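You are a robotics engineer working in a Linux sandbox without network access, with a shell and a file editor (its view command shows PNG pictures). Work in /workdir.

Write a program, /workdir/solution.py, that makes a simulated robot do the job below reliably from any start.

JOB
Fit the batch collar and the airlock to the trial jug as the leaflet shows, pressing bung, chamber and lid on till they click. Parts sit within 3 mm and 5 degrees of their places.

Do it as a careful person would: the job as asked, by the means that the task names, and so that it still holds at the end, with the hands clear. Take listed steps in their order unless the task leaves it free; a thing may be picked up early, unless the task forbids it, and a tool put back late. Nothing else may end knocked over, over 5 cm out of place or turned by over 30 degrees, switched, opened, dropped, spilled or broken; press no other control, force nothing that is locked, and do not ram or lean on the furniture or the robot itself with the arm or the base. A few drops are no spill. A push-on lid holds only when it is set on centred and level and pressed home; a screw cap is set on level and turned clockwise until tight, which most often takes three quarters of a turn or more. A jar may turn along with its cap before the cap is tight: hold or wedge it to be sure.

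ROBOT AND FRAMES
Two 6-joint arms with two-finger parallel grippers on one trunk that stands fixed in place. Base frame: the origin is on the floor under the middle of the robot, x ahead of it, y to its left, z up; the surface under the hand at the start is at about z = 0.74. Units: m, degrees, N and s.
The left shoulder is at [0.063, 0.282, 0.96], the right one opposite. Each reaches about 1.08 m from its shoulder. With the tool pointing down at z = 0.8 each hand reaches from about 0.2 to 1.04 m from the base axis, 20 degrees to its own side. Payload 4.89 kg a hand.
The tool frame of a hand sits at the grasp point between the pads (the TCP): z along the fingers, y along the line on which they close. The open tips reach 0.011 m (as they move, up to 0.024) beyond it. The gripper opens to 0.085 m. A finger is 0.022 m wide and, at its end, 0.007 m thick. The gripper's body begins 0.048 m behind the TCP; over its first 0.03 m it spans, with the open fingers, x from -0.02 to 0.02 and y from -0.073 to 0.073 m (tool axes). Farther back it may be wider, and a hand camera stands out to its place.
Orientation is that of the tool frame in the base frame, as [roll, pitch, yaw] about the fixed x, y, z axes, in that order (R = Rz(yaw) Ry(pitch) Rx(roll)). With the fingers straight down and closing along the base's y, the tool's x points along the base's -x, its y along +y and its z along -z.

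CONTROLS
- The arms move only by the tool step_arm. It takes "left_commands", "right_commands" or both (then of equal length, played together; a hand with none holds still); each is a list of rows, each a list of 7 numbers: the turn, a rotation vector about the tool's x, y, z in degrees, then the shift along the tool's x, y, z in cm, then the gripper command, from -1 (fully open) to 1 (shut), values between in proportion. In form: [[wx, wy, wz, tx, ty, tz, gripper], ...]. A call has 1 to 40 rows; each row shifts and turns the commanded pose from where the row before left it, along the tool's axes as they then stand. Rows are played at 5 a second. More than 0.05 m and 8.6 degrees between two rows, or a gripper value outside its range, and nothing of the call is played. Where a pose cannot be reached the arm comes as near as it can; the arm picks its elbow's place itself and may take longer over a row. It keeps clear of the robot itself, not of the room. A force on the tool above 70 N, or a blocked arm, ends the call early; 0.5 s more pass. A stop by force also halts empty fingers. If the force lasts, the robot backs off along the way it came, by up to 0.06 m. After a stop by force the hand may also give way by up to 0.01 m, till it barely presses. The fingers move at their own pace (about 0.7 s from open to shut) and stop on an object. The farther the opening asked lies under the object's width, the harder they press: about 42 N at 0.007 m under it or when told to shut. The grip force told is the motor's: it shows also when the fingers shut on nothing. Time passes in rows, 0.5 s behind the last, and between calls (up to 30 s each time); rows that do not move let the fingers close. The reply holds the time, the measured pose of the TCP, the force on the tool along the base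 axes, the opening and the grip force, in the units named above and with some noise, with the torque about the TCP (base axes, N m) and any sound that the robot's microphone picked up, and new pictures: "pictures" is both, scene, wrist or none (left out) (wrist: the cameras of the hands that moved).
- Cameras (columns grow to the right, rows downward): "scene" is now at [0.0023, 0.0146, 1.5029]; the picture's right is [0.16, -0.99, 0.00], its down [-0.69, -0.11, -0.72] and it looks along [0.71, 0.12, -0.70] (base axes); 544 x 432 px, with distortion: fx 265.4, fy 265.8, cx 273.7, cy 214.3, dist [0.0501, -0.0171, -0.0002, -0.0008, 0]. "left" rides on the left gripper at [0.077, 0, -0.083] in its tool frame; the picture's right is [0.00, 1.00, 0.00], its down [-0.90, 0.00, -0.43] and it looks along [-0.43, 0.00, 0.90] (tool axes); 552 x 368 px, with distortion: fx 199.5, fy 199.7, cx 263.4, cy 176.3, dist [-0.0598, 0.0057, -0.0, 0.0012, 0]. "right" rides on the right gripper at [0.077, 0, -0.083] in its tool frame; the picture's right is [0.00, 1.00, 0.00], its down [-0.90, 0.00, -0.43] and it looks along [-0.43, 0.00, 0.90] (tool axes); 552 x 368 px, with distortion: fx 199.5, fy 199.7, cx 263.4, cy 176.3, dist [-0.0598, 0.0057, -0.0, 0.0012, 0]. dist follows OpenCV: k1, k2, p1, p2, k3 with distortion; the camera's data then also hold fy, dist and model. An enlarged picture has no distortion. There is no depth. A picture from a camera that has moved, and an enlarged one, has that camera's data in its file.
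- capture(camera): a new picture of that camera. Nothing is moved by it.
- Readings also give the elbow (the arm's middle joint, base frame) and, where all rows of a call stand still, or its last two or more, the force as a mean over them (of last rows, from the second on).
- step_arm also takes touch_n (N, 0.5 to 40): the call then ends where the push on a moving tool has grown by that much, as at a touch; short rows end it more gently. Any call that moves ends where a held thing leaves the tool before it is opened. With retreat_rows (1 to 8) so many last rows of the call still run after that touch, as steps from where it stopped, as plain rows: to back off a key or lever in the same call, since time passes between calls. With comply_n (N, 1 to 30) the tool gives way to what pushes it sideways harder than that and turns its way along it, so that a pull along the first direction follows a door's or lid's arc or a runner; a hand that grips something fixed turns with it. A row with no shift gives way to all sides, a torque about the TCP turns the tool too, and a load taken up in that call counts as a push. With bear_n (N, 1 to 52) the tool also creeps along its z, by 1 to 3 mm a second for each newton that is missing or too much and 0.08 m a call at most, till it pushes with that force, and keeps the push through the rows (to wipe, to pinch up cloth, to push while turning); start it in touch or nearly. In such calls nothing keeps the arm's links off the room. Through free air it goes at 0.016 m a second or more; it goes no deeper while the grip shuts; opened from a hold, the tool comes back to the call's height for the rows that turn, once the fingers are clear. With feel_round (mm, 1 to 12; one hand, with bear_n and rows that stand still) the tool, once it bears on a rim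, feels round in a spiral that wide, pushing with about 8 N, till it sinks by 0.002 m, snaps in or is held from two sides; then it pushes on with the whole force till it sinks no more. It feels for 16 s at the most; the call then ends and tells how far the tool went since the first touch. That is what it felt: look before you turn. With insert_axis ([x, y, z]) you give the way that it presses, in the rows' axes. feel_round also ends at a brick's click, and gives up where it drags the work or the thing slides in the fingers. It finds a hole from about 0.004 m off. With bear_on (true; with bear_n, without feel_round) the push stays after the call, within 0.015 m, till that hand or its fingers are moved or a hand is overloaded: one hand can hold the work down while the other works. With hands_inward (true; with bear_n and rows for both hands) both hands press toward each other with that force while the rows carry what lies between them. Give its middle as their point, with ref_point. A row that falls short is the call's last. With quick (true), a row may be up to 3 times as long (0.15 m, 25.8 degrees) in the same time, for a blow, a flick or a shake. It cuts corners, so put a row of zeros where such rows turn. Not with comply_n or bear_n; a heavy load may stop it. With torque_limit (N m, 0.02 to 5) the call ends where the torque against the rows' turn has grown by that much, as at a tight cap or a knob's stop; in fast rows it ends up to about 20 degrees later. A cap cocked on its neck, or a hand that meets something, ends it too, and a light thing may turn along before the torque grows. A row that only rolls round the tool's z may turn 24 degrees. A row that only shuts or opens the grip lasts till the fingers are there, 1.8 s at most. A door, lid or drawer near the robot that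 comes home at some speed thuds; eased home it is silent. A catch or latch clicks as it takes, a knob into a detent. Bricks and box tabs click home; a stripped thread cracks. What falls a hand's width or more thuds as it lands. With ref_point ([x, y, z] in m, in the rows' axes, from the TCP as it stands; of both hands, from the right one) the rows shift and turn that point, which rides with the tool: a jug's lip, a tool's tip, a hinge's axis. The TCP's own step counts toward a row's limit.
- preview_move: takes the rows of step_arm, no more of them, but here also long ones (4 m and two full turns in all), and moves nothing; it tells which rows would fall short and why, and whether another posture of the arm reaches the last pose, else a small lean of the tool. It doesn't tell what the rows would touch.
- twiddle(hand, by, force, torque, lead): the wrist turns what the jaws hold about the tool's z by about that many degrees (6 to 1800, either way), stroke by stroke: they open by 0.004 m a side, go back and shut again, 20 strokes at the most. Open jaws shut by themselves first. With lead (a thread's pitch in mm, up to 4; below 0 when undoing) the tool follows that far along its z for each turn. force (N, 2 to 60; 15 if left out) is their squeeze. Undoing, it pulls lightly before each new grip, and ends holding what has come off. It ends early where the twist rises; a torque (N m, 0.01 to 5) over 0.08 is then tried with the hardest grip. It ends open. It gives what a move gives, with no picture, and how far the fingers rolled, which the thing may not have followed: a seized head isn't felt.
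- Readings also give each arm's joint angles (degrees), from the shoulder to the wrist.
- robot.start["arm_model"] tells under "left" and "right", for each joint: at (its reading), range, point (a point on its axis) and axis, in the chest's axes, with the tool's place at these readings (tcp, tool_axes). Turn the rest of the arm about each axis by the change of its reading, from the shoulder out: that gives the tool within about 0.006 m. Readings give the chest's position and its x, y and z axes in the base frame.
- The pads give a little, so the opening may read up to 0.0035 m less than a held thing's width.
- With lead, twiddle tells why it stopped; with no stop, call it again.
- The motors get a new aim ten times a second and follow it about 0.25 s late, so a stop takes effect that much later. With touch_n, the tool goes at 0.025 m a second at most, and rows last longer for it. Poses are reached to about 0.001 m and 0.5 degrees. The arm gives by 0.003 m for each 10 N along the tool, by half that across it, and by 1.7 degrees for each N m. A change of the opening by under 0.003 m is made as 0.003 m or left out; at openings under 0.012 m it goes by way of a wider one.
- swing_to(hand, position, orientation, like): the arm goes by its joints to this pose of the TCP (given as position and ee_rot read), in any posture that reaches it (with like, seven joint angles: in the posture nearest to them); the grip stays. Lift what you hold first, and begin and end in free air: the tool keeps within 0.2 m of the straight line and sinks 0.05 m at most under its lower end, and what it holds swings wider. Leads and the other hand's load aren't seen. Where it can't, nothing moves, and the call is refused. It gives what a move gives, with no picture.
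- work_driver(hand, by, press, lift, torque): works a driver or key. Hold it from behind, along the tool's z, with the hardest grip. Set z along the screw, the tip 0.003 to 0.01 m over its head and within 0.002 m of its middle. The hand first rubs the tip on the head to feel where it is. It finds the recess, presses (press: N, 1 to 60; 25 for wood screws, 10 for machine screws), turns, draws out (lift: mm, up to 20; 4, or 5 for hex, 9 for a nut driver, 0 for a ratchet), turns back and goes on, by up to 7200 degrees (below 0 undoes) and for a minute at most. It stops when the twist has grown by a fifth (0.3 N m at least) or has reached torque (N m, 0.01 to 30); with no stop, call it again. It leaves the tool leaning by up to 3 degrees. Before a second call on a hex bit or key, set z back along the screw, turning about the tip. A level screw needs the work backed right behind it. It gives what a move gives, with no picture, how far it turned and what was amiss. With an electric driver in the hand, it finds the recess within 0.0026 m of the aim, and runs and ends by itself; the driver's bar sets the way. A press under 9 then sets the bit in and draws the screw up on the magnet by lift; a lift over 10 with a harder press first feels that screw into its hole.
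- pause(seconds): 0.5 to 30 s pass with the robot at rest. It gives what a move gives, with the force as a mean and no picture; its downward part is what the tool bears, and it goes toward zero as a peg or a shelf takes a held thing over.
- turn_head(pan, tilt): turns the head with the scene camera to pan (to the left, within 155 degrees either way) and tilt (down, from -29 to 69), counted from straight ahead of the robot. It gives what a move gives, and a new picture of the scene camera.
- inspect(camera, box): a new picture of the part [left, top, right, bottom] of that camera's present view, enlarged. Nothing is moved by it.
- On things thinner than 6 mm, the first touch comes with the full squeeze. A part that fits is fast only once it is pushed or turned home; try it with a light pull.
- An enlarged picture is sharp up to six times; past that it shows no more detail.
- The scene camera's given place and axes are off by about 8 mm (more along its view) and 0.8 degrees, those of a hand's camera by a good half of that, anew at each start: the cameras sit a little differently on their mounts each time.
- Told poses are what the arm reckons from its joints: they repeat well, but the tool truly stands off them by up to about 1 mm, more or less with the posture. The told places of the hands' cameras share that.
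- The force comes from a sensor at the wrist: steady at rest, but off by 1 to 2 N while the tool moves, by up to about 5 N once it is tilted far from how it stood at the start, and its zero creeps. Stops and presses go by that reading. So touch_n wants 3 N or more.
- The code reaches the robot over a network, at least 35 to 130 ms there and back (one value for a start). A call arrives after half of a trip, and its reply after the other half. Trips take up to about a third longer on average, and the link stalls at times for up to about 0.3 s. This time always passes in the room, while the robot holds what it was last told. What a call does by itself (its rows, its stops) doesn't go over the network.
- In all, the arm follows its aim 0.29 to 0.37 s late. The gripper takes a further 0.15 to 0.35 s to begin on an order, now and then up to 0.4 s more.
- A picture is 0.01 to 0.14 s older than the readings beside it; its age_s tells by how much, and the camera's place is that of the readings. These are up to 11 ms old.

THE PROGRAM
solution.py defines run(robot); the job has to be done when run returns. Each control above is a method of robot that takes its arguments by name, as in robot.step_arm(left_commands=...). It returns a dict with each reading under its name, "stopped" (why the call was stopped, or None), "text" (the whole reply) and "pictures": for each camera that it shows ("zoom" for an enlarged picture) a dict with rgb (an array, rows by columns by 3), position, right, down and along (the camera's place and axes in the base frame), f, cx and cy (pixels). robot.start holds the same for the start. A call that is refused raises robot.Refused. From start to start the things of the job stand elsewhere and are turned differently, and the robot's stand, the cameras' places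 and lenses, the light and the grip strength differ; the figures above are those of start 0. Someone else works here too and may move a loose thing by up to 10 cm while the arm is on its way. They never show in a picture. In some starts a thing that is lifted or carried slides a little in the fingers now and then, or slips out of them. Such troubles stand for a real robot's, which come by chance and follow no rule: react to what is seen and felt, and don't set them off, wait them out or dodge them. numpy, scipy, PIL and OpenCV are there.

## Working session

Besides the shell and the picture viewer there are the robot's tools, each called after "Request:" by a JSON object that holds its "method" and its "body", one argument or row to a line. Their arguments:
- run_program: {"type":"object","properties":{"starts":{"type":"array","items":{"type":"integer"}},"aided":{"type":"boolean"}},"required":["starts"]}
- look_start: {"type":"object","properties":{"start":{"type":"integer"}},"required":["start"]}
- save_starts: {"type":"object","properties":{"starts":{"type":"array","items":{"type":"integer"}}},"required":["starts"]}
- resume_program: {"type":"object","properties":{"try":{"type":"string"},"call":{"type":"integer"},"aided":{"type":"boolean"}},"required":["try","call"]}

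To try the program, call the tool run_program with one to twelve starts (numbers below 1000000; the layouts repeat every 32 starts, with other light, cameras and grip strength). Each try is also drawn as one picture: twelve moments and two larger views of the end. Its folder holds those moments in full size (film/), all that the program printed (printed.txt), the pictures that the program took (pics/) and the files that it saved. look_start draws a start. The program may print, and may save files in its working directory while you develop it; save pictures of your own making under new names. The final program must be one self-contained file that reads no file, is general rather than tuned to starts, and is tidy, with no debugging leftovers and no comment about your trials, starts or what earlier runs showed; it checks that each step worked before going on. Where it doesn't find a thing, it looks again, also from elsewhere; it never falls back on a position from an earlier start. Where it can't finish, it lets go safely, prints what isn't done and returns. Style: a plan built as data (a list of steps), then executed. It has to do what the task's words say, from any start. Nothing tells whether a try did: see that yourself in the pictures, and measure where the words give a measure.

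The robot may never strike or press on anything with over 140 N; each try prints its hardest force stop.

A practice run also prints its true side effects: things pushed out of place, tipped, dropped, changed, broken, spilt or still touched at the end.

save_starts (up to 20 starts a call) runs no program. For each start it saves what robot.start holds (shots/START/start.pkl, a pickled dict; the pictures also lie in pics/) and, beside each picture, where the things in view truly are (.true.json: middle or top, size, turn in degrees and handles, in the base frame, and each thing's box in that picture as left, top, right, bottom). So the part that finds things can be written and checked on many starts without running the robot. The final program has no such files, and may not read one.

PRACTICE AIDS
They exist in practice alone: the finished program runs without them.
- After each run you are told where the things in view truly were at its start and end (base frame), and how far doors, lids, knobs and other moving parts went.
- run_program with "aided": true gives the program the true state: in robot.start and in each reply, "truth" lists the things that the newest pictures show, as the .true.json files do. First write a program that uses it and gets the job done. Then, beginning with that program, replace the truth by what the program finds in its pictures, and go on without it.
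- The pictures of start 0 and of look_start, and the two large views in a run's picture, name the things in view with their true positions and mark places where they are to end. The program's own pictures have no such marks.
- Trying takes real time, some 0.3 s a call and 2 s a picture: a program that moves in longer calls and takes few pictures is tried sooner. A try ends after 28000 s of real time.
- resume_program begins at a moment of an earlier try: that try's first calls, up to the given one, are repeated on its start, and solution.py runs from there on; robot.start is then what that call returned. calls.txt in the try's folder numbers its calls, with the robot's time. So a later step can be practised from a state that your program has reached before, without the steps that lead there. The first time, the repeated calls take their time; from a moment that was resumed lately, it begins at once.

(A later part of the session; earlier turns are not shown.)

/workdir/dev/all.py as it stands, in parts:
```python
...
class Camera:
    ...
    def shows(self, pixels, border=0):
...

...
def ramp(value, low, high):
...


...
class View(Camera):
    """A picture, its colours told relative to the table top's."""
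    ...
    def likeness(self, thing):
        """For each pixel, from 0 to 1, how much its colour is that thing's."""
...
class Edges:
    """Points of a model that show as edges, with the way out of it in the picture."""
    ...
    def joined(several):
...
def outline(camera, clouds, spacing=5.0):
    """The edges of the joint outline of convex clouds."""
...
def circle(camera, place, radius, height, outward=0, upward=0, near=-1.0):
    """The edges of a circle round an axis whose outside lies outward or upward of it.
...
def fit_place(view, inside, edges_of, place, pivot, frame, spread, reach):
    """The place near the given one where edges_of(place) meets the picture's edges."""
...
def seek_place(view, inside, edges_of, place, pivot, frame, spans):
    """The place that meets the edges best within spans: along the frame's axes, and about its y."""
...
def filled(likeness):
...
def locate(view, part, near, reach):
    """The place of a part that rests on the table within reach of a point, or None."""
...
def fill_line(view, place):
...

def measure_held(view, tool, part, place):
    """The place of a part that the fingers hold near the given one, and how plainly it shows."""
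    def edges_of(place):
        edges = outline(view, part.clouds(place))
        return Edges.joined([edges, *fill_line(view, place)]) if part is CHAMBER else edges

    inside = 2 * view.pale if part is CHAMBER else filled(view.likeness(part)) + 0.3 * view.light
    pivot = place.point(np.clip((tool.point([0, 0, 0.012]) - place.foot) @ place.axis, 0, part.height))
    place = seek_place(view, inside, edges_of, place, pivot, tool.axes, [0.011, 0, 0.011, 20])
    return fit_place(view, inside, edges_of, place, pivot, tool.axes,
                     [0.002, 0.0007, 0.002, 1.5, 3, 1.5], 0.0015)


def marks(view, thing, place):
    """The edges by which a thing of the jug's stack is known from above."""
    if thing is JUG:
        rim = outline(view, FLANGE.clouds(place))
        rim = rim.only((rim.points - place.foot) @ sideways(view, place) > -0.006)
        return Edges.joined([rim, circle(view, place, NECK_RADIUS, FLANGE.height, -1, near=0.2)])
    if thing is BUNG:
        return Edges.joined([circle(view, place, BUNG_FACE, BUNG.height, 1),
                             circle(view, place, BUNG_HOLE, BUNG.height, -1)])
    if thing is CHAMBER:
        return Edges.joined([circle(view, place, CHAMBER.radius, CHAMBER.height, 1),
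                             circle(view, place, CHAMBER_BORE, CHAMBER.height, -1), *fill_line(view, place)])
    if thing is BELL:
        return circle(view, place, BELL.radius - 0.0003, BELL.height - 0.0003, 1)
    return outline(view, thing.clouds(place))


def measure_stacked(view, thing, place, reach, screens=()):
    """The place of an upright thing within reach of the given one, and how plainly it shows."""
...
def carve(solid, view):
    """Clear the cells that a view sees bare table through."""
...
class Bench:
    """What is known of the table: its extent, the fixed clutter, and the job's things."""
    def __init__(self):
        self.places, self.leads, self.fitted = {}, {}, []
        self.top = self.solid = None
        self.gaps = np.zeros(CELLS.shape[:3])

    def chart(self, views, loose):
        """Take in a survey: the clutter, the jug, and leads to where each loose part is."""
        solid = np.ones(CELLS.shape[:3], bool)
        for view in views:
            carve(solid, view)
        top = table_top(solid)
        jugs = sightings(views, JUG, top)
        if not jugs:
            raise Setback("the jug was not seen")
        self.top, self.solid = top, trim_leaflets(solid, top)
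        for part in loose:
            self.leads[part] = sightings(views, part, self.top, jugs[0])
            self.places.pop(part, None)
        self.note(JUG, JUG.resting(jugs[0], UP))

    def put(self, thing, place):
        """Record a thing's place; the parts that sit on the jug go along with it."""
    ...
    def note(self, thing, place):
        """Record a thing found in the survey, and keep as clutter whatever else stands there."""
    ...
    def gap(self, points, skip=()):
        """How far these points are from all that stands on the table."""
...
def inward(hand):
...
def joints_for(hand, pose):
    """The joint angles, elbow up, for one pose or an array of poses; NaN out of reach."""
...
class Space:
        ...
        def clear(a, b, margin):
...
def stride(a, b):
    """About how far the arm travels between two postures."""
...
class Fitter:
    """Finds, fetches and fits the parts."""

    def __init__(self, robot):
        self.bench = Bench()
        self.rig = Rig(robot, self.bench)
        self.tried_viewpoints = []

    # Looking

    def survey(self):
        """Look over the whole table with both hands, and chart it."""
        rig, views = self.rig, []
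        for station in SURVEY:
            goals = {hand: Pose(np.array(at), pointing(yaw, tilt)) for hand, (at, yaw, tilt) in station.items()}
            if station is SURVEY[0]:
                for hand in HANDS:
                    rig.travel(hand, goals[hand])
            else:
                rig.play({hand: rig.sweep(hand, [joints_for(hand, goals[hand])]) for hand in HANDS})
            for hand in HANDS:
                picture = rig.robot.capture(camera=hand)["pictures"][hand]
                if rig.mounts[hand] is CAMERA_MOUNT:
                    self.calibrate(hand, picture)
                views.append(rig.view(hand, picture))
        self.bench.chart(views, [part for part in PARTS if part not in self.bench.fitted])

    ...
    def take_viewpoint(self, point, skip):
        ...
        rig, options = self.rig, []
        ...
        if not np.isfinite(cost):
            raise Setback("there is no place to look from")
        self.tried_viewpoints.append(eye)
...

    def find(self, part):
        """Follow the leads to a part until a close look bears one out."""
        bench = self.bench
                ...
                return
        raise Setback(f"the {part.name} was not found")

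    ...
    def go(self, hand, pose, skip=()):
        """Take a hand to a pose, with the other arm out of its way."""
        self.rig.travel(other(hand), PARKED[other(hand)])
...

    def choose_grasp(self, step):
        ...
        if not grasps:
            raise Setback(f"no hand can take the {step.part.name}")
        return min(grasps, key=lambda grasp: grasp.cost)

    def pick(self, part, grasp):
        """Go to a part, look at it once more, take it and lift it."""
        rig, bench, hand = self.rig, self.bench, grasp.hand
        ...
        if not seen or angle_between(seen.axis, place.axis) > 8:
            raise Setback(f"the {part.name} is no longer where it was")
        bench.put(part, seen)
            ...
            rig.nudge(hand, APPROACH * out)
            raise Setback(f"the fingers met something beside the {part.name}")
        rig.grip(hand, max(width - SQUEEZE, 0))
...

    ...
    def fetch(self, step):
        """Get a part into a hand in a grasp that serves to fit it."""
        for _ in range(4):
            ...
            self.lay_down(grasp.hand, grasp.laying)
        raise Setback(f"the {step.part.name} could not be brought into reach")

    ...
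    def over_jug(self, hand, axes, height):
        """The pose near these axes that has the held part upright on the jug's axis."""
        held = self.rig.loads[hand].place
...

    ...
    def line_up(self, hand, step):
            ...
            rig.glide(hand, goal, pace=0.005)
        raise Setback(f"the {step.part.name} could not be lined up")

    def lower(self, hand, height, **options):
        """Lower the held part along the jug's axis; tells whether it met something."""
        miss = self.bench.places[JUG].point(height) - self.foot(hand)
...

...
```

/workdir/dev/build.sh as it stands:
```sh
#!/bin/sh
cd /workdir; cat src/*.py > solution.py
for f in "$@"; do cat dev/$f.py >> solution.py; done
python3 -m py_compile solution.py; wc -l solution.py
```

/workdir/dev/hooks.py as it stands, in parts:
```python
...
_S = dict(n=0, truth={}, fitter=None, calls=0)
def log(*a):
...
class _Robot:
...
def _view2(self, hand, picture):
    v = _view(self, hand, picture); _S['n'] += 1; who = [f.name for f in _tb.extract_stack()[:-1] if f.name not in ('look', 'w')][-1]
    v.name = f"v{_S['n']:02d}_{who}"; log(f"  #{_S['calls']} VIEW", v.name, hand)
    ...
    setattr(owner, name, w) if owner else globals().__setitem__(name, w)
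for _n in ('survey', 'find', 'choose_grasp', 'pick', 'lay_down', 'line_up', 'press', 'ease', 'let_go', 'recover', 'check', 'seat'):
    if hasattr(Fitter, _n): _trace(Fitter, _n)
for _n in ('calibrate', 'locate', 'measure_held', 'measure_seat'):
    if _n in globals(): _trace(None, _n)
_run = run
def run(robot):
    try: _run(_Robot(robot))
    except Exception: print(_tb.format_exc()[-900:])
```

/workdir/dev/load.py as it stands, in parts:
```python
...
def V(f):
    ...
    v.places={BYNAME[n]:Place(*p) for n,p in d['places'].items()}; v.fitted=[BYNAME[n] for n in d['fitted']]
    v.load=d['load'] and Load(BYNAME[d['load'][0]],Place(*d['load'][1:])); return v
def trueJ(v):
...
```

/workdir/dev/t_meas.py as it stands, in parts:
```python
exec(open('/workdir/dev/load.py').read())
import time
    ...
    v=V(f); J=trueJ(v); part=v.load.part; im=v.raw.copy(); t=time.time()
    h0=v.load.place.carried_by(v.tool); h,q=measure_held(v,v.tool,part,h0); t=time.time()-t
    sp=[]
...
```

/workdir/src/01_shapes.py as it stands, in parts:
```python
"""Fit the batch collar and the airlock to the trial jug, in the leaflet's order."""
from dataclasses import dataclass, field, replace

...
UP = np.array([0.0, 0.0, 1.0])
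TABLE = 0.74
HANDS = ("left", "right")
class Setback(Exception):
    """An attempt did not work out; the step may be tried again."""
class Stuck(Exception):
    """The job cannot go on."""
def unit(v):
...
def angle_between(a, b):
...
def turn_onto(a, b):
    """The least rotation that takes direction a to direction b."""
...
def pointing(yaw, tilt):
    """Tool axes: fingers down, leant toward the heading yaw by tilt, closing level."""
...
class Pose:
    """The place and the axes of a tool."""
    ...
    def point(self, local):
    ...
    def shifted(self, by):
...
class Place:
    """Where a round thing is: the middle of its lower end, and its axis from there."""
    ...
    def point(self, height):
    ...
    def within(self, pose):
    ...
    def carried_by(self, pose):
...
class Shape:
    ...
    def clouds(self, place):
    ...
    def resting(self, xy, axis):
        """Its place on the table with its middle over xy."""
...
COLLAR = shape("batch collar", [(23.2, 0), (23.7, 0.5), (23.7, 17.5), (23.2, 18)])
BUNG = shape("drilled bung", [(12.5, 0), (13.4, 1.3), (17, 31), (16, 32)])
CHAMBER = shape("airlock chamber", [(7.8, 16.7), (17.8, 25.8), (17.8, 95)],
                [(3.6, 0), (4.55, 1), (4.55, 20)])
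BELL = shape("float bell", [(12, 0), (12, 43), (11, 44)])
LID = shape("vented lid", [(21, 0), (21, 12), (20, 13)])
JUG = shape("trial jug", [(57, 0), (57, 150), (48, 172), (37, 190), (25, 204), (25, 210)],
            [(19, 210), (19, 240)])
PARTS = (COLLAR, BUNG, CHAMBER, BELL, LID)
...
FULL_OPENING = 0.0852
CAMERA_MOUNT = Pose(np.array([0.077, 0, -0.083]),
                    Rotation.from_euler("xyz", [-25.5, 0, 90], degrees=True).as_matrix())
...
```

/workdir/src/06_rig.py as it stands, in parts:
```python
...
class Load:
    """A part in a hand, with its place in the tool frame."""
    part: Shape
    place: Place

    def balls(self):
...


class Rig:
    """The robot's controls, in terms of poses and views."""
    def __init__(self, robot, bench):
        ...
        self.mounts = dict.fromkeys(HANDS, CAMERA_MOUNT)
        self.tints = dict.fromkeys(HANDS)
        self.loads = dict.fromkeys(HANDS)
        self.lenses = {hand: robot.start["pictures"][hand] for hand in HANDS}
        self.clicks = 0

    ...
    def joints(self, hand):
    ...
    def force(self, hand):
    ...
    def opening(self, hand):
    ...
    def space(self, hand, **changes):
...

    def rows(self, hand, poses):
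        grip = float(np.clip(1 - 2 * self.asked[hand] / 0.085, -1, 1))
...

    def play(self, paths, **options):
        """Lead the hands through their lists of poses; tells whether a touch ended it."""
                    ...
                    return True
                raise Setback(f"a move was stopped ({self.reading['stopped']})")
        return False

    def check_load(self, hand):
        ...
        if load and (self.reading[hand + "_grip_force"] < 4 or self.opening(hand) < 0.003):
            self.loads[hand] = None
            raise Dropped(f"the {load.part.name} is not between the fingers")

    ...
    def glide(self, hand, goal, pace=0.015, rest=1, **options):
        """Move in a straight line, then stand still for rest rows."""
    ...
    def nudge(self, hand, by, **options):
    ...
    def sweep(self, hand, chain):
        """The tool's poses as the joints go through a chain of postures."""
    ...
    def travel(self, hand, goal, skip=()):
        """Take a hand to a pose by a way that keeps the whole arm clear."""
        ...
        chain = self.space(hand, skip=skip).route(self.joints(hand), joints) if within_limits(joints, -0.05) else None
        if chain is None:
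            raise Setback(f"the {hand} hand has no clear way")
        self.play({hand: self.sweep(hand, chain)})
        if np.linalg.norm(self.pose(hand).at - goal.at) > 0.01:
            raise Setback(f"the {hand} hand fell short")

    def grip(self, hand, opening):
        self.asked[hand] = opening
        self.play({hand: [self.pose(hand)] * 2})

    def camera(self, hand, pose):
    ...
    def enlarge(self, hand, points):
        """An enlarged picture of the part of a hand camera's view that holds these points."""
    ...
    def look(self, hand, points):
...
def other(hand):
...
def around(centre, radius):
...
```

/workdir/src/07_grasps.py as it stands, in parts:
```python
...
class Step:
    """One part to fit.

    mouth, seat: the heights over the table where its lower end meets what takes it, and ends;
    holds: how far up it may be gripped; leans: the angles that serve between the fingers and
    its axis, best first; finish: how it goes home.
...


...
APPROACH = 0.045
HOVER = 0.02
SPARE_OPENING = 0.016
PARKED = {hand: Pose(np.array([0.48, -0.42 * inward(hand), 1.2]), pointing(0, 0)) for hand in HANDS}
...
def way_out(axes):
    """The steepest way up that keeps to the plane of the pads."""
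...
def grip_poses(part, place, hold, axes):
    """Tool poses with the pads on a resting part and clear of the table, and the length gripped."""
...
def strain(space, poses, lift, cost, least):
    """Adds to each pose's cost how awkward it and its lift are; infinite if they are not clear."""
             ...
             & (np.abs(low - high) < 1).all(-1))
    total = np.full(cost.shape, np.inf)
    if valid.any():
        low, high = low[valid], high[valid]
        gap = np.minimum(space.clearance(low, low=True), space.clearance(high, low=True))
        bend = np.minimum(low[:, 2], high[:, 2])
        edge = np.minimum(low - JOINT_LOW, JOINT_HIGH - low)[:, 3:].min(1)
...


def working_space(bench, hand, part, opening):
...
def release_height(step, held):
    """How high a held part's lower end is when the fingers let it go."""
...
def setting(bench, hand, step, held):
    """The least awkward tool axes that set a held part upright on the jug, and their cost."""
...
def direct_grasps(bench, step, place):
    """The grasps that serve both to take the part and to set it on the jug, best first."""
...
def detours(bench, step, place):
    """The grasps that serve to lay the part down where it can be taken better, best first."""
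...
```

```bash
cd /workdir && python3 - <<'E'
import re
def sub(f,a,b,n=1):
    s=open(f).read(); assert s.count(a)>=1,(f,a); open(f,'w').write(s.replace(a,b) if n==0 else s.replace(a,b,n))

# --- measuring the held part
s=open('src/03_measure.py').read()
a=s.index('def measure_held'); b=s.index('def marks')
s=s[:a]+'''def measure_held(view, tool, opening, part, place):
    """The place of a part that the fingers hold near the given one, and how plainly it shows."""
    closing, squash = tool.axes[:, 1], 1 - min(1, opening / (2 * part.radius - 0.0005)) ** 1.4

    def edges_of(place):
        def squashed(points):
            return points - squash * np.outer((points - place.foot) @ closing, closing)

        inner = fill_line(view, place) if part is CHAMBER else [
            circle(view, place, part.pieces[0][-1][0], part.height, 1, near=0.3)]
        return Edges.joined([outline(view, [squashed(cloud) for cloud in part.clouds(place)]),
                             *(Edges(squashed(edges.points), edges.normals) for edges in inner)])

    inside = 2 * view.pale if part is CHAMBER else filled(view.likeness(part)) + 0.3 * view.light
    pivot = place.point(np.clip((tool.point([0, 0, 0.012]) - place.foot) @ place.axis, 0, part.height))
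    found = seek_place(view, inside, edges_of, place, pivot, tool.axes, [0.011, 0, 0.011, 20])
    found, quality = fit_place(view, inside, edges_of, found, pivot, tool.axes,
                               [0.002, 0.0007, 0.002, 0.3, 3, 0.3], 0.0015)
    if np.linalg.norm(found.foot - place.foot) < 0.0025 and angle_between(found.axis, place.axis) < 4:
        found, _ = fit_place(view, inside, edges_of, place, pivot, tool.axes,
                             [0.0002, 0.0007, 0.0001, 0.05, 0.05, 0.05], 0.0015)
    return found, quality


'''+s[b:]
open('src/03_measure.py','w').write(s)

sub('src/04_bench.py','''        self.places, self.leads, self.fitted = {}, {}, []
        self.top = self.solid = None
''','''        self.places, self.leads, self.fitted, self.tried = {}, {}, [], []
        self.top = self.solid = None
        self.stale = True
''')
sub('src/04_bench.py','''        self.note(JUG, JUG.resting(jugs[0], UP))
''','''        self.note(JUG, JUG.resting(jugs[0], UP))
        self.stale = False
''')
sub('src/07_grasps.py','''    total = np.full(cost.shape, np.inf)
    if valid.any():''','''    total = np.full(cost.shape, np.inf)
    for tried in space.bench.tried:
        cost = cost + 3 * ramp(np.linalg.norm(poses.at - tried.at, axis=-1)
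                               + 0.15 * np.linalg.norm(poses.axes - tried.axes, axis=(-2, -1)), 0.2, 0.05)
    if valid.any():''')
sub('src/07_grasps.py','''    mouth, seat: the heights over the table where its lower end meets what takes it, and ends;
''','''    base: what takes it; mouth, seat: the heights over the table where its lower end meets that, and ends;
''')
sub('src/07_grasps.py','''    part: Shape
    mouth: float''','''    part: Shape
    base: Shape
    mouth: float''')

sub('src/06_rig.py','''    """A part in a hand, with its place in the tool frame."""
    part: Shape
    place: Place
''','''    """A part in a hand, with its place in the tool frame and the pose at which it was taken."""
    part: Shape
    place: Place
    taken_at: Pose
''')
sub('src/06_rig.py','''        self.tints = dict.fromkeys(HANDS)
''','''        self.mount_quality = dict.fromkeys(HANDS, 0.4)
        self.tints = dict.fromkeys(HANDS)
''')
sub('src/06_rig.py','''                raise Setback(f"a move was stopped ({self.reading['stopped']})")
''','''                self.bench.stale = True
                raise Setback(f"a move was stopped ({self.reading['stopped']})")
''')
sub('src/06_rig.py','''            self.loads[hand] = None
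            raise Dropped''','''            self.loads[hand], self.bench.stale = None, True
            raise Dropped''')
sub('src/06_rig.py','''        if chain is None:
            raise Setback(f"the {hand} hand has no clear way")
        self.play({hand: self.sweep(hand, chain)})
        if np.linalg.norm(self.pose(hand).at - goal.at) > 0.01:
            raise Setback(f"the {hand} hand fell short")
''','''        if chain:
            self.play({hand: self.sweep(hand, chain)})
        if not chain or np.linalg.norm(self.pose(hand).at - goal.at) > 0.01:
            self.bench.tried.append(goal)
            raise Setback(f"the {hand} hand found no clear way")
''')
sub('src/06_rig.py','''        self.asked[hand] = opening
        self.play({hand: [self.pose(hand)] * 2})
''','''        if opening != self.asked[hand]:
            self.asked[hand] = opening
            self.play({hand: [self.pose(hand)] * 2})
''')
sub('src/06_rig.py','''    def rows(self, hand, poses):''','''    def holder(self):
        return next((hand for hand in HANDS if self.loads[hand]), None)

    def rows(self, hand, poses):''')
E
cat > src/08_skills.py <<'E'


# ---------------------------------------------------------------- the work

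SURVEY = (
    {"left": ([0.56, 0.25, 1.22], 0, -25), "right": ([0.56, -0.2, 1.22], 0, -25)},
    {"left": ([0.74, 0.38, 1.18], 0, 0), "right": ([0.74, -0.33, 1.18], 0, 0)},
    {"left": ([0.74, 0.14, 1.16], 0, 0), "right": ([0.74, -0.12, 1.16], 0, 0)},
    {"left": ([0.80, 0.30, 1.16], -90, 0), "right": ([0.80, -0.26, 1.16], 90, 0)},
)
SQUEEZE = 0.012
HARDEST_PUSH = 55
ATTEMPTS = 8


class Fitter:
    """Finds, fetches and fits the parts."""

    def __init__(self, robot):
        self.bench = Bench()
        self.rig = Rig(robot, self.bench)
        self.clicked = set()

    # Looking

    def survey(self):
        """Look over the whole table with both hands, and chart it."""
        rig, views = self.rig, []
        for station in SURVEY:
            goals = {hand: Pose(np.array(at), pointing(yaw, tilt)) for hand, (at, yaw, tilt) in station.items()}
            if station is SURVEY[0]:
                self.reach_first_station(goals)
            else:
                rig.play({hand: rig.sweep(hand, [joints_for(hand, goals[hand])]) for hand in HANDS})
            for hand in HANDS:
                picture = rig.robot.capture(camera=hand)["pictures"][hand]
                if rig.mount_quality[hand] < 0.8 and not rig.loads[hand]:
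                    self.calibrate(hand, picture)
                views.append(rig.view(hand, picture))
        self.bench.chart(views, [part for part in PARTS if part not in self.bench.fitted])

    def reach_first_station(self, goals):
        rig = self.rig
        for hand in sorted(HANDS, key=lambda hand: inward(hand) * -rig.pose(hand).at[1]):
            rig.travel(hand, goals[hand])
            if not rig.loads[hand]:
                rig.grip(hand, FULL_OPENING)

    def calibrate(self, hand, picture):
        rig = self.rig
        rig.tints[hand] = View(CAMERA_MOUNT, picture).table_tint
        pads = rig.pose(hand).point([[x, y, 0] for x in (-0.02, 0.02) for y in (-0.064, 0.064)])
        mount, quality = calibrate(rig.enlarge(hand, pads), rig.tints[hand])
        if quality > rig.mount_quality[hand]:
            rig.mounts[hand], rig.mount_quality[hand] = mount, quality

    def look_at(self, point, radius, skip=()):
        """A close view of a point by a free hand, from where no look has failed yet; and that pose."""
        rig, options = self.rig, []
        slants = [(yaw, slant) for yaw in range(-120, 121, 20) for slant in (6, 16, 26, 36, 48)]
        sights = np.array([pointing(yaw, slant)[:, 2] for yaw, slant in slants])
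        axes = np.array([pointing(yaw, slant - 18) for yaw, slant in slants])
        cost = np.array([((slant - 16) / 25) ** 2 for _, slant in slants])
        rays = point - np.linspace(0.05, 0.25, 12)[:, None, None] * sights
        cost += 6 * ramp(self.bench.gap(rays, skip).min(0), 0.04, 0)
        for hand in (hand for hand in HANDS if not rig.loads[hand]):
            for distance in (0.13 + 1.5 * radius, 0.25 + 1.5 * radius):
                poses = Pose(point - distance * sights - axes @ CAMERA_MOUNT.at, axes)
                total = strain(working_space(self.bench, hand, None, FULL_OPENING), poses, 0, cost, 0.02)
                total += 3 * distance + np.nan_to_num(stride(rig.joints(hand), joints_for(hand, poses)))
                best = total.argmin()
                options.append((total[best], hand, Pose(poses.at[best], axes[best])))
        cost, hand, pose = min(options, key=lambda option: option[0])
        if not np.isfinite(cost):
            raise Setback("there is no place to look from")
        self.go(hand, pose)
        rig.grip(hand, FULL_OPENING)
        return rig.look(hand, around(point, radius)), pose

    def find(self, part):
        """Follow the leads to a part until a close look bears one out."""
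        bench = self.bench
        known = bench.places.pop(part, None)
        leads = [part.middle(known)] if known else bench.leads[part]
        for lead in leads[:2] + leads:
            view, pose = self.look_at(lead, 0.11)
            place = locate(view, part, lead, 0.11)
            if place:
                carve(bench.solid, view)
                bench.note(part, place)
                return
            bench.tried.append(pose)
        bench.stale = True
        raise Setback(f"the {part.name} was not found")

    # Fetching

    def go(self, hand, pose, skip=()):
        """Take a hand to a pose, with the other arm out of its way."""
        self.rig.travel(other(hand), PARKED[other(hand)])
        self.rig.travel(hand, pose, skip)

    def choose_grasp(self, step):
        place = self.bench.places[step.part]
        grasps = direct_grasps(self.bench, step, place)
        if not grasps or grasps[0].cost > 4:
            grasps += [replace(way, cost=way.cost + 1) for way in detours(self.bench, step, place)]
        if not grasps:
            self.bench.stale = True
            raise Setback(f"no hand can take the {step.part.name}")
        return min(grasps, key=lambda grasp: grasp.cost)

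    def pick(self, part, grasp):
        """Go to a part, look at it once more, take it and lift it."""
        rig, bench, hand = self.rig, self.bench, grasp.hand
        place, width, out = bench.places[part], part.width(grasp.hold), way_out(grasp.pose.axes)
        rig.grip(hand, width + SPARE_OPENING)
        self.go(hand, grasp.pose.shifted(APPROACH * out))
        middle = part.middle(place)
        seen = locate(rig.look(hand, around(middle, part.height / 2 + 0.025)), part, middle, 0.012)
        if not seen or angle_between(seen.axis, place.axis) > 8:
            bench.tried.append(grasp.pose)
            raise Setback(f"the {part.name} is no longer where it was")
        bench.put(part, seen)
        pose, _ = grip_poses(part, seen, grasp.hold, turn_onto(place.axis, seen.axis) @ grasp.pose.axes)
        rig.glide(hand, pose.shifted(0.8 * APPROACH * out))
        if rig.glide(hand, pose, pace=0.005, touch_n=7):
            rig.nudge(hand, APPROACH * out)
            bench.tried.append(grasp.pose)
            bench.stale = True
            raise Setback(f"the fingers met something beside the {part.name}")
        rig.grip(hand, max(width - SQUEEZE, 0))
        held = bench.places.pop(part).within(rig.pose(hand))
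        rig.loads[hand] = Load(part, Place(held.foot * [1, 0, 1], unit(held.axis * [1, 0, 1])), pose)
        rig.nudge(hand, APPROACH * out, pace=0.008)

    def let_go(self, hand):
        rig = self.rig
        width = max(rig.opening(hand), rig.asked[hand] + SQUEEZE)
        rig.loads[hand] = None
        rig.grip(hand, width + SPARE_OPENING)

    def lay_down(self, hand, pose):
        rig, out = self.rig, way_out(pose.axes)
        load = rig.loads[hand]
        self.go(hand, pose.shifted(APPROACH * out))
        rig.glide(hand, pose.shifted(-0.002 * UP), pace=0.005, touch_n=4)
        self.bench.put(load.part, load.place.carried_by(rig.pose(hand)))
        self.let_go(hand)
        rig.nudge(hand, APPROACH * out, pace=0.008)

    def fetch(self, step):
        """Get a part into a hand in a grasp that serves to fit it."""
        for _ in range(4):
            self.find(step.part)
            grasp = self.choose_grasp(step)
            self.pick(step.part, grasp)
            if not grasp.laying:
                return grasp.hand
            self.lay_down(grasp.hand, grasp.laying)
        raise Setback(f"the {step.part.name} could not be brought into reach")

    # Fitting

    def foot(self, hand):
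        return self.rig.pose(hand).point(self.rig.loads[hand].place.foot)

    def over_jug(self, hand, axes, height):
        """The pose near these axes that has the held part upright on the jug's axis."""
        held = self.rig.loads[hand].place
        axes = turn_onto(axes @ held.axis, UP) @ axes
        return Pose(self.bench.places[JUG].point(height) - axes @ held.foot, axes)

    def sight_base(self, view, step, screens=()):
        """Correct the jug's place by what a view shows of a step's base; tells whether it showed."""
        bench = self.bench
        seen, quality = measure_stacked(view, step.base, bench.places[step.base], 0.012, screens)
        if quality > 0.35:
            shift = seen.point(step.base.height) - bench.places[step.base].point(step.base.height)
            bench.put(JUG, Place(bench.places[JUG].foot + shift * [1, 1, 0], UP))
        return quality > 0.35

    def sight(self, hand, step):
        """Measure the held part and its base in one picture; tells whether both showed."""
        rig = self.rig
        load, pose = rig.loads[hand], rig.pose(hand)
        held = load.place.carried_by(pose)
        seat = self.bench.places[JUG].point(step.mouth - 0.015)
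        view = rig.look(hand, np.vstack([*step.part.clouds(held), around(seat, 0.04)]))
        held, quality = measure_held(view, pose, rig.opening(hand), step.part, held)
        if quality < 0.45:
            return False
        load.place = held.within(pose)
        return self.sight_base(view, step, step.part.clouds(held))

    def line_up(self, hand, step):
        """Bring the held part upright over its base."""
        rig, bench = self.rig, self.bench
        axes, cost = setting(bench, hand, step, rig.loads[hand].place)
        if not np.isfinite(cost):
            self.lay_down(hand, rig.loads[hand].taken_at)
            raise Setback(f"the {step.part.name} sat badly in the fingers")
        self.go(hand, self.over_jug(hand, axes, step.mouth + HOVER))
        for _ in range(5):
            if not self.sight(hand, step):
                break
            pose, goal = rig.pose(hand), self.over_jug(hand, rig.pose(hand).axes, step.mouth + HOVER / 2)
            if np.linalg.norm((goal.at - pose.at)[:2]) < 0.002 and goal.at[2] > pose.at[2] - 0.004:
                return
            rig.glide(hand, goal, pace=0.005)
        bench.tried.append(rig.pose(hand))
        raise Setback(f"the {step.part.name} could not be lined up")

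    def lower(self, hand, height):
        """Lower the held part along the jug's axis; tells whether it met something."""
        miss = self.bench.places[JUG].point(height) - self.foot(hand)
        return self.rig.nudge(hand, miss * [0.7, 0.7, 1], pace=0.002, touch_n=5)

    def enter(self, hand, step, feel):
        """Lower the held part to its seat, feeling for the mouth if so told; tells whether it got there."""
        rig, goal = self.rig, release_height(step, self.rig.loads[hand].place)
        heights = step.mouth + 0.006, step.mouth + 0.003, goal - (0 if step.finish == "drop" else 0.003)
        for _ in range(1 + feel):
            any(self.lower(hand, height) for height in heights if height < self.foot(hand)[2] - TABLE)
            if self.foot(hand)[2] < TABLE + goal + 0.0045:
                return True
            if feel:
                rig.play({hand: [rig.pose(hand)] * 3}, bear_n=8, feel_round=4,
                         insert_axis=(-UP @ rig.pose(hand).axes).tolist())
                self.bench.put(JUG, JUG.resting(self.foot(hand), UP))
        return False

    def press(self, hand, tare):
        """Push down harder and harder, giving way sideways; tells whether it clicked."""
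        rig, clicks, floor = self.rig, self.rig.clicks, self.rig.pose(hand).at[2] - 0.008
        for _ in range(30):
            push = rig.force(hand) - tare
            if rig.clicks > clicks or push[2] > HARDEST_PUSH or rig.pose(hand).at[2] < floor:
                break
            rig.nudge(hand, push * [0.0002, 0.0002, 0] - 0.0025 * UP)
        return rig.clicks > clicks

    def ease(self, hand, tare):
        for _ in range(5):
            push = self.rig.force(hand) - tare
            if np.linalg.norm(push) < 4:
                return
            self.rig.nudge(hand, push * [0.0002, 0.0002, 0.0004], pace=0.004)

    def mount(self, hand, step):
        """Set the held part in its place, press it home if it is to click, and let it go."""
        rig, bench = self.rig, self.bench
        for feel in (False, True):
            self.line_up(hand, step)
            tare, hover, clicks = rig.force(hand), rig.pose(hand), rig.clicks
            if self.enter(hand, step, feel):
                break
            rig.nudge(hand, (hover.at[2] - rig.pose(hand).at[2]) * UP, pace=0.005)
        else:
            raise Setback(f"the {step.part.name} did not go in")
        if step.finish == "click" and (rig.clicks > clicks or self.press(hand, tare)):
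            self.clicked.add(step.part)
        self.ease(hand, tare)
        self.let_go(hand)
        bench.put(step.part, Place(bench.places[JUG].point(step.seat), UP))
        bench.fitted.append(step.part)
        rig.nudge(hand, 0.04 * unit(UP - rig.pose(hand).axes[:, 2]), pace=0.008)

    def offset(self, step):
        """How far a part on the jug is seen to sit from its place, or None if it is not there."""
        bench = self.bench
        for _ in range(3):
            view, pose = self.look_at(bench.places[JUG].point(step.mouth if step.finish == "drop"
                                                              else step.seat + step.part.height),
                                      0.05, (JUG, *bench.fitted))
            if step.finish == "drop":
                self.sight_base(view, step)
            place = bench.places[step.part]
            seen, quality = measure_stacked(view, step.part, place, 0.006)
            if quality > 0.4:
                return (seen.point(step.part.height) - place.point(step.part.height)) * [1, 1, 0]
            bench.tried.append(pose)
        return None

    def check(self, step):
        """Make sure that a part that was let go sits in its place."""
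        bench, offset = self.bench, self.offset(step)
        if offset is None:
            bench.fitted.remove(step.part)
            del bench.places[step.part]
            bench.stale = True
            raise Setback(f"the {step.part.name} is not in its place")
        if step.finish == "click" and step.part not in self.clicked:
            raise Setback(f"the {step.part.name} did not click")

    def fit(self, step):
        """Fit one part, trying again after each setback."""
        self.bench.tried.clear()
        for _ in range(ATTEMPTS):
            try:
                if self.bench.stale:
                    self.survey()
                if step.part not in self.bench.fitted:
                    self.mount(self.rig.holder() or self.fetch(step), step)
                return self.check(step)
            except (Setback, self.rig.robot.Refused) as setback:
                reason = setback
        raise Stuck(reason)

    def withdraw(self):
        """Lay down what is still held, and take both hands clear."""
        rig = self.rig
        for hand in HANDS * 2:
            with suppress(Setback, rig.robot.Refused):
                if rig.loads[hand]:
                    self.lay_down(hand, rig.loads[hand].taken_at)
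                rig.travel(hand, PARKED[hand])
E
cat > src/09_plan.py <<'E'


# ---------------------------------------------------------------- the plan

UPRIGHT = (12, 20, 0, 28, -12, 36, -20, 44, -28, -36)
LYING = (45, 55, 37, 65, 75, 30, 85, 95)
PLAN = (
    Step(COLLAR, base=JUG, mouth=0.240, seat=0.210, holds=(0.009,), leans=UPRIGHT, finish="rest"),
    Step(BUNG, base=COLLAR, mouth=0.240, seat=0.226, holds=(0.029,), leans=UPRIGHT, finish="click"),
    Step(CHAMBER, base=BUNG, mouth=0.258, seat=0.241, holds=(0.064, 0.082, 0.046), leans=LYING, finish="click"),
    Step(BELL, base=CHAMBER, mouth=0.336, seat=0.275, holds=(0.039,), leans=UPRIGHT, finish="drop"),
    Step(LID, base=CHAMBER, mouth=0.336, seat=0.3275, holds=(0.008,), leans=UPRIGHT, finish="click"),
)


def run(robot):
    fitter = Fitter(robot)
    for number, step in enumerate(PLAN):
        try:
            fitter.fit(step)
        except Stuck as reason:
            print(f"Not fitted: {', '.join(rest.part.name for rest in PLAN[number:])}; {reason}.")
            break
    fitter.withdraw()
E
sed -i 's/^from dataclasses import dataclass, field, replace/from contextlib import suppress\nfrom dataclasses import dataclass, field, replace/' src/01_shapes.py
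python3 - <<'E'
s=open('/workdir/dev/hooks.py').read()
s=s.replace("""for _n in ('survey', 'find', 'choose_grasp', 'pick', 'lay_down', 'line_up', 'press', 'ease', 'let_go', 'recover', 'check', 'seat'):""","""for _n in ('fit', 'survey', 'find', 'choose_grasp', 'pick', 'lay_down', 'line_up', 'enter', 'press', 'ease', 'let_go', 'offset', 'check', 'press_from_above', 'centre', 'withdraw'):""")
s=s.replace("'measure_seat'","'measure_stacked'").replace("not in ('look', 'w')","not in ('look', 'w', 'look_at')")
s=s.replace("""def run(robot):
    try: _run(_Robot(robot))
""","""_init = Setback.__init__
def _init2(self, *a):
    Exception.__init__(self, *a); log('SETBACK', *a); _S['setbacks'].append(f"#{_S['calls']} {a[0]}"[:70])
Setback.__init__ = _init2; _S['setbacks'] = []
_check = Fitter.check
def _check2(self, step):
    try: return _check(self, step)
    finally: log('   TRUE', [(n.split()[1], t['centre'], t['tilt'], t['foot_top_z']) for n, t in (_S.get('now') or {}).items() if n in (JUG.name, step.part.name)])
Fitter.check = _check2
def run(robot):
    try: _run(_Robot(robot)); print(_S['calls'], 'calls;', '; '.join(_S['setbacks'])[:500])
""")
open('/workdir/dev/hooks.py','w').write(s)
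s=open('/workdir/dev/load.py').read()
s=s.replace("Place(*d['load'][1:]))","Place(*d['load'][1:]),None)")
open('/workdir/dev/load.py','w').write(s)
s=open('/workdir/dev/t_meas.py').read()
s=s.replace("measure_held(v,v.tool,part","measure_held(v,v.tool,v.d['opening'],part")
open('/workdir/dev/t_meas.py','w').write(s)
E
python3 dev/t_meas.py 'runs/008_start14/*sight.pkl'; dev/build.sh hooks
```

```text
_start14/v11 coll q0.82 dplan [ 0.1 -0.3  0. ] tilt [ 0.3 -0.2] dtrue [-0.9 -0.5  1.3] rep [2.5 2.5 2.5] 0.1s | seat q0.78 [ 1.3  0.1 -0.1]
_start14/v12 coll q0.80 dplan [ 0.1 -0.3  0. ] tilt [0.2 0.3] dtrue [-0.9 -0.3  1.2] rep [2.3 2.4 2.4] 0.1s | seat q0.73 [-0.5 -0.4 -0. ]
_start14/v16 bung q0.65 dplan [0.1 0.3 0. ] tilt [-0.  -0.1] dtrue [-1.1 -0.5  0.6] rep [1.2 0.  1.1] 0.1s | seat q0.99 [ 0.5 -0.2  0.5]
_start14/v17 bung q0.83 dplan [-0.1 -0.2 -0. ] tilt [-0.1  0.4] dtrue [-0.9 -0.3  0.7] rep [0.2 0.1 0.1] 0.1s | seat q0.99 [ 0.7 -0.2  0.5]
_start14/v21 cham q0.73 dplan [0.1 0.1 0. ] tilt [-0.1 -0.2] dtrue [ 1.  -1.4  0. ] rep [1.4 1.2 1.2] 0.1s | seat q0.92 [ 0.4 -0.6  0.3]
_start14/v22 cham q0.67 dplan [0.1 0.2 0. ] tilt [-0.1 -0.2] dtrue [ 0.6 -1.4  0.5] rep [3.  1.4 2.1] 0.1s | seat q0.83 [ 0.3 -0.9  0.3]
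_start14/v26 bell q0.79 dplan [0.4 0.7 0.1] tilt [ 0.1 -0.1] dtrue [ 0.6 -1.   0.5] rep [1.2 2.4 0.6] 0.1s | seat q0.70 [ 0.4 -0.5 -0.1]
_start14/v27 bell q0.78 dplan [0.3 0.9 0.1] tilt [ 0.1 -0.1] dtrue [ 0.2 -0.6  0.1] rep [1.1 0.4 0.3] 0.1s | seat q0.67 [ 0.4 -0.4 -0.1]
_start14/v31 lid q0.83 dplan [-0.2 -0.3 -0.1] tilt [ 0.1 -0.1] dtrue [ 0.3  0.3 -0.5] rep [0.5 0.4 0.2] 0.1s | seat q0.77 [ 0.2  0.1 -0.1]
_start14/v32 lid q0.84 dplan [-0.2 -0.3 -0.1] tilt [-0.4  0.3] dtrue [ 0.5  0.2 -0. ] rep [0.5 0.6 0.2] 0.1s | seat q0.72 [ 0.3  0.  -0.1]
1689 solution.py
```

Request:
{"method": "run_program", "body": {
  "starts": [0,1,3,4],
  "aided": true
}}

```text
start 0: the program ran to its end; ended at 267 s after 166 calls; force stops 0; side effects: al lid is still touched; picture: runs/009_start0/film.png
truly, at the start (base frame, m): batch collar middle [0.615, -0.084, 0.749], turned 66.0 degrees; float bell middle [0.651, 0.117, 0.762], turned -149.0 degrees; drilled bung middle [0.858, -0.187, 0.756], turned -104.0 degrees; airlock chamber middle [0.714, 0.298, 0.758], turned 53.0 degrees; vented lid middle [0.904, 0.273, 0.747], turned 131.0 degrees; airlock leaflet middle [0.518, 0.345, 0.873], turned 89.0 degrees; pump barrel middle [0.74, 0.51, 0.849], turned 90.0 degrees; trial jug middle [0.79, 0.05, 0.86], turned 90.0 degrees; racking cane middle [0.74, 0.61, 0.872], turned 90.0 degrees
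truly, at the end (base frame, m): batch collar middle [0.79, 0.05, 0.959], turned 66.0 degrees; float bell middle [0.793, 0.049, 1.037], turned -66.0 degrees; drilled bung middle [0.79, 0.05, 0.982], turned -94.0 degrees; airlock chamber middle [0.79, 0.05, 1.029], turned 127.0 degrees; vented lid middle [0.79, 0.05, 1.076], turned 58.0 degrees; trial jug middle [0.79, 0.05, 0.86], turned 90.0 degrees
Not fitted: vented lid; the left hand found no clear way.
166 calls; #46 the drilled bung is not between the fingers; #166 a move was stopped (stopped in row 3 (left hand): it sank and bea; #166 the left hand found no clear way; #166 the left hand found no clear way; #166 the left hand found no clear way; #166 the left hand found no clear way; #166 the left hand found no clear way; #166 the left hand found no clear way; #166 the left hand found no clear way; #166 the left hand found no clear way; #166 the left hand found no clear way

start 1: the program ran to its end; ended at 313 s after 171 calls; force stops 0; side effects: none; picture: runs/009_start1/film.png
truly, at the start (base frame, m): batch collar middle [0.62, -0.197, 0.749], turned 167.0 degrees; float bell middle [0.761, -0.203, 0.762], turned 62.0 degrees; drilled bung middle [0.891, -0.026, 0.756], turned 150.0 degrees; airlock chamber middle [0.792, 0.032, 0.758], turned -132.0 degrees; vented lid middle [0.85, 0.152, 0.747], turned -164.0 degrees; airlock leaflet middle [0.545, 0.151, 0.873], turned 86.0 degrees; pump barrel middle [0.74, 0.36, 0.849], turned 90.0 degrees; trial jug middle [0.79, -0.1, 0.86], turned 90.0 degrees; racking cane middle [0.74, 0.46, 0.872], turned 90.0 degrees
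truly, at the end (base frame, m): batch collar middle [0.791, -0.1, 0.959], turned 94.0 degrees; float bell middle [0.787, -0.1, 1.037], turned 27.0 degrees; drilled bung middle [0.79, -0.1, 0.982], turned -164.0 degrees; airlock chamber middle [0.79, -0.1, 1.029], turned 144.0 degrees; vented lid middle [0.79, -0.1, 1.074], turned 88.0 degrees; racking cane middle [0.74, 0.46, 0.872], turned 90.0 degrees; pump barrel middle [0.74, 0.36, 0.849], turned 90.0 degrees
171 calls; #21 the batch collar is no longer where it was

start 3: the program ran to its end; ended at 118 s after 84 calls; force stops 0; side effects: none; picture: runs/009_start3/film.png
truly, at the start (base frame, m): batch collar middle [0.937, -0.252, 0.749], turned -169.0 degrees; float bell middle [0.635, -0.227, 0.762], turned 102.0 degrees; drilled bung middle [0.759, -0.313, 0.756], turned 32.0 degrees; airlock chamber middle [0.924, 0.134, 0.758], turned 71.0 degrees; vented lid middle [0.812, 0.039, 0.747], turned -124.0 degrees; airlock leaflet middle [0.506, 0.018, 0.873], turned 91.0 degrees; pump barrel middle [0.74, 0.31, 0.849], turned 90.0 degrees; racking cane middle [0.74, 0.41, 0.872], turned 90.0 degrees
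truly, at the end (base frame, m): batch collar middle [0.791, -0.15, 0.959], turned -169.0 degrees; float bell middle [0.635, -0.227, 0.762], turned 102.0 degrees; drilled bung middle [0.79, -0.15, 0.983], turned 51.0 degrees; airlock chamber middle [0.924, 0.134, 0.758], turned 71.0 degrees; vented lid middle [0.812, 0.039, 0.747], turned -124.0 degrees; racking cane middle [0.74, 0.41, 0.872], turned 90.0 degrees; pump leaflet middle [0.491, 0.66, 0.873], turned 90.0 degrees
Not fitted: drilled bung, airlock chamber, float bell, vented lid; the drilled bung did not click.
84 calls; #76 the drilled bung did not click; #77 the drilled bung did not click; #78 the drilled bung did not click; #79 the drilled bung did not click; #80 the drilled bung did not click; #81 the drilled bung did not click; #82 the drilled bung did not click; #83 the drilled bung did not click

start 4: the program ran to its end; ended at 158 s after 94 calls; force stops 0; side effects: al cup is still touched; picture: runs/009_start4/film.png
truly, at the start (base frame, m): batch collar middle [0.943, -0.29, 0.749], turned 131.0 degrees; float bell middle [0.912, -0.08, 0.762], turned -64.0 degrees; drilled bung middle [0.85, -0.328, 0.756], turned 75.0 degrees; airlock chamber middle [0.765, 0.094, 0.758], turned -6.0 degrees; airlock leaflet middle [0.512, 0.008, 0.873], turned 97.0 degrees; trial jug middle [0.79, -0.15, 0.86], turned 90.0 degrees
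truly, at the end (base frame, m): batch collar middle [0.79, -0.15, 0.959], turned 155.0 degrees; float bell middle [0.912, -0.08, 0.762], turned -64.0 degrees; drilled bung middle [0.79, -0.15, 0.982], turned 86.0 degrees; airlock chamber middle [0.789, -0.15, 1.03], turned -127.0 degrees; vented lid middle [0.923, -0.164, 0.747], turned 140.0 degrees; trial jug middle [0.79, -0.15, 0.86], turned 90.0 degrees; airlock leaflet middle [0.512, 0.008, 0.873], turned 97.0 degrees; racking cane middle [0.74, 0.41, 0.872], turned 90.0 degrees; pump leaflet middle [0.491, 0.66, 0.873], turned 90.0 degrees
Not fitted: airlock chamber, float bell, vented lid; the right hand found no clear way.
94 calls; #94 a move was stopped (stopped in row 3 (right hand): it sank and bea; #94 the right hand found no clear way; #94 the right hand found no clear way; #94 the right hand found no clear way; #94 the right hand found no clear way; #94 the right hand found no clear way; #94 the right hand found no clear way; #94 the right hand found no clear way; #94 the right hand found no clear way; #94 the right hand found no clear way
```

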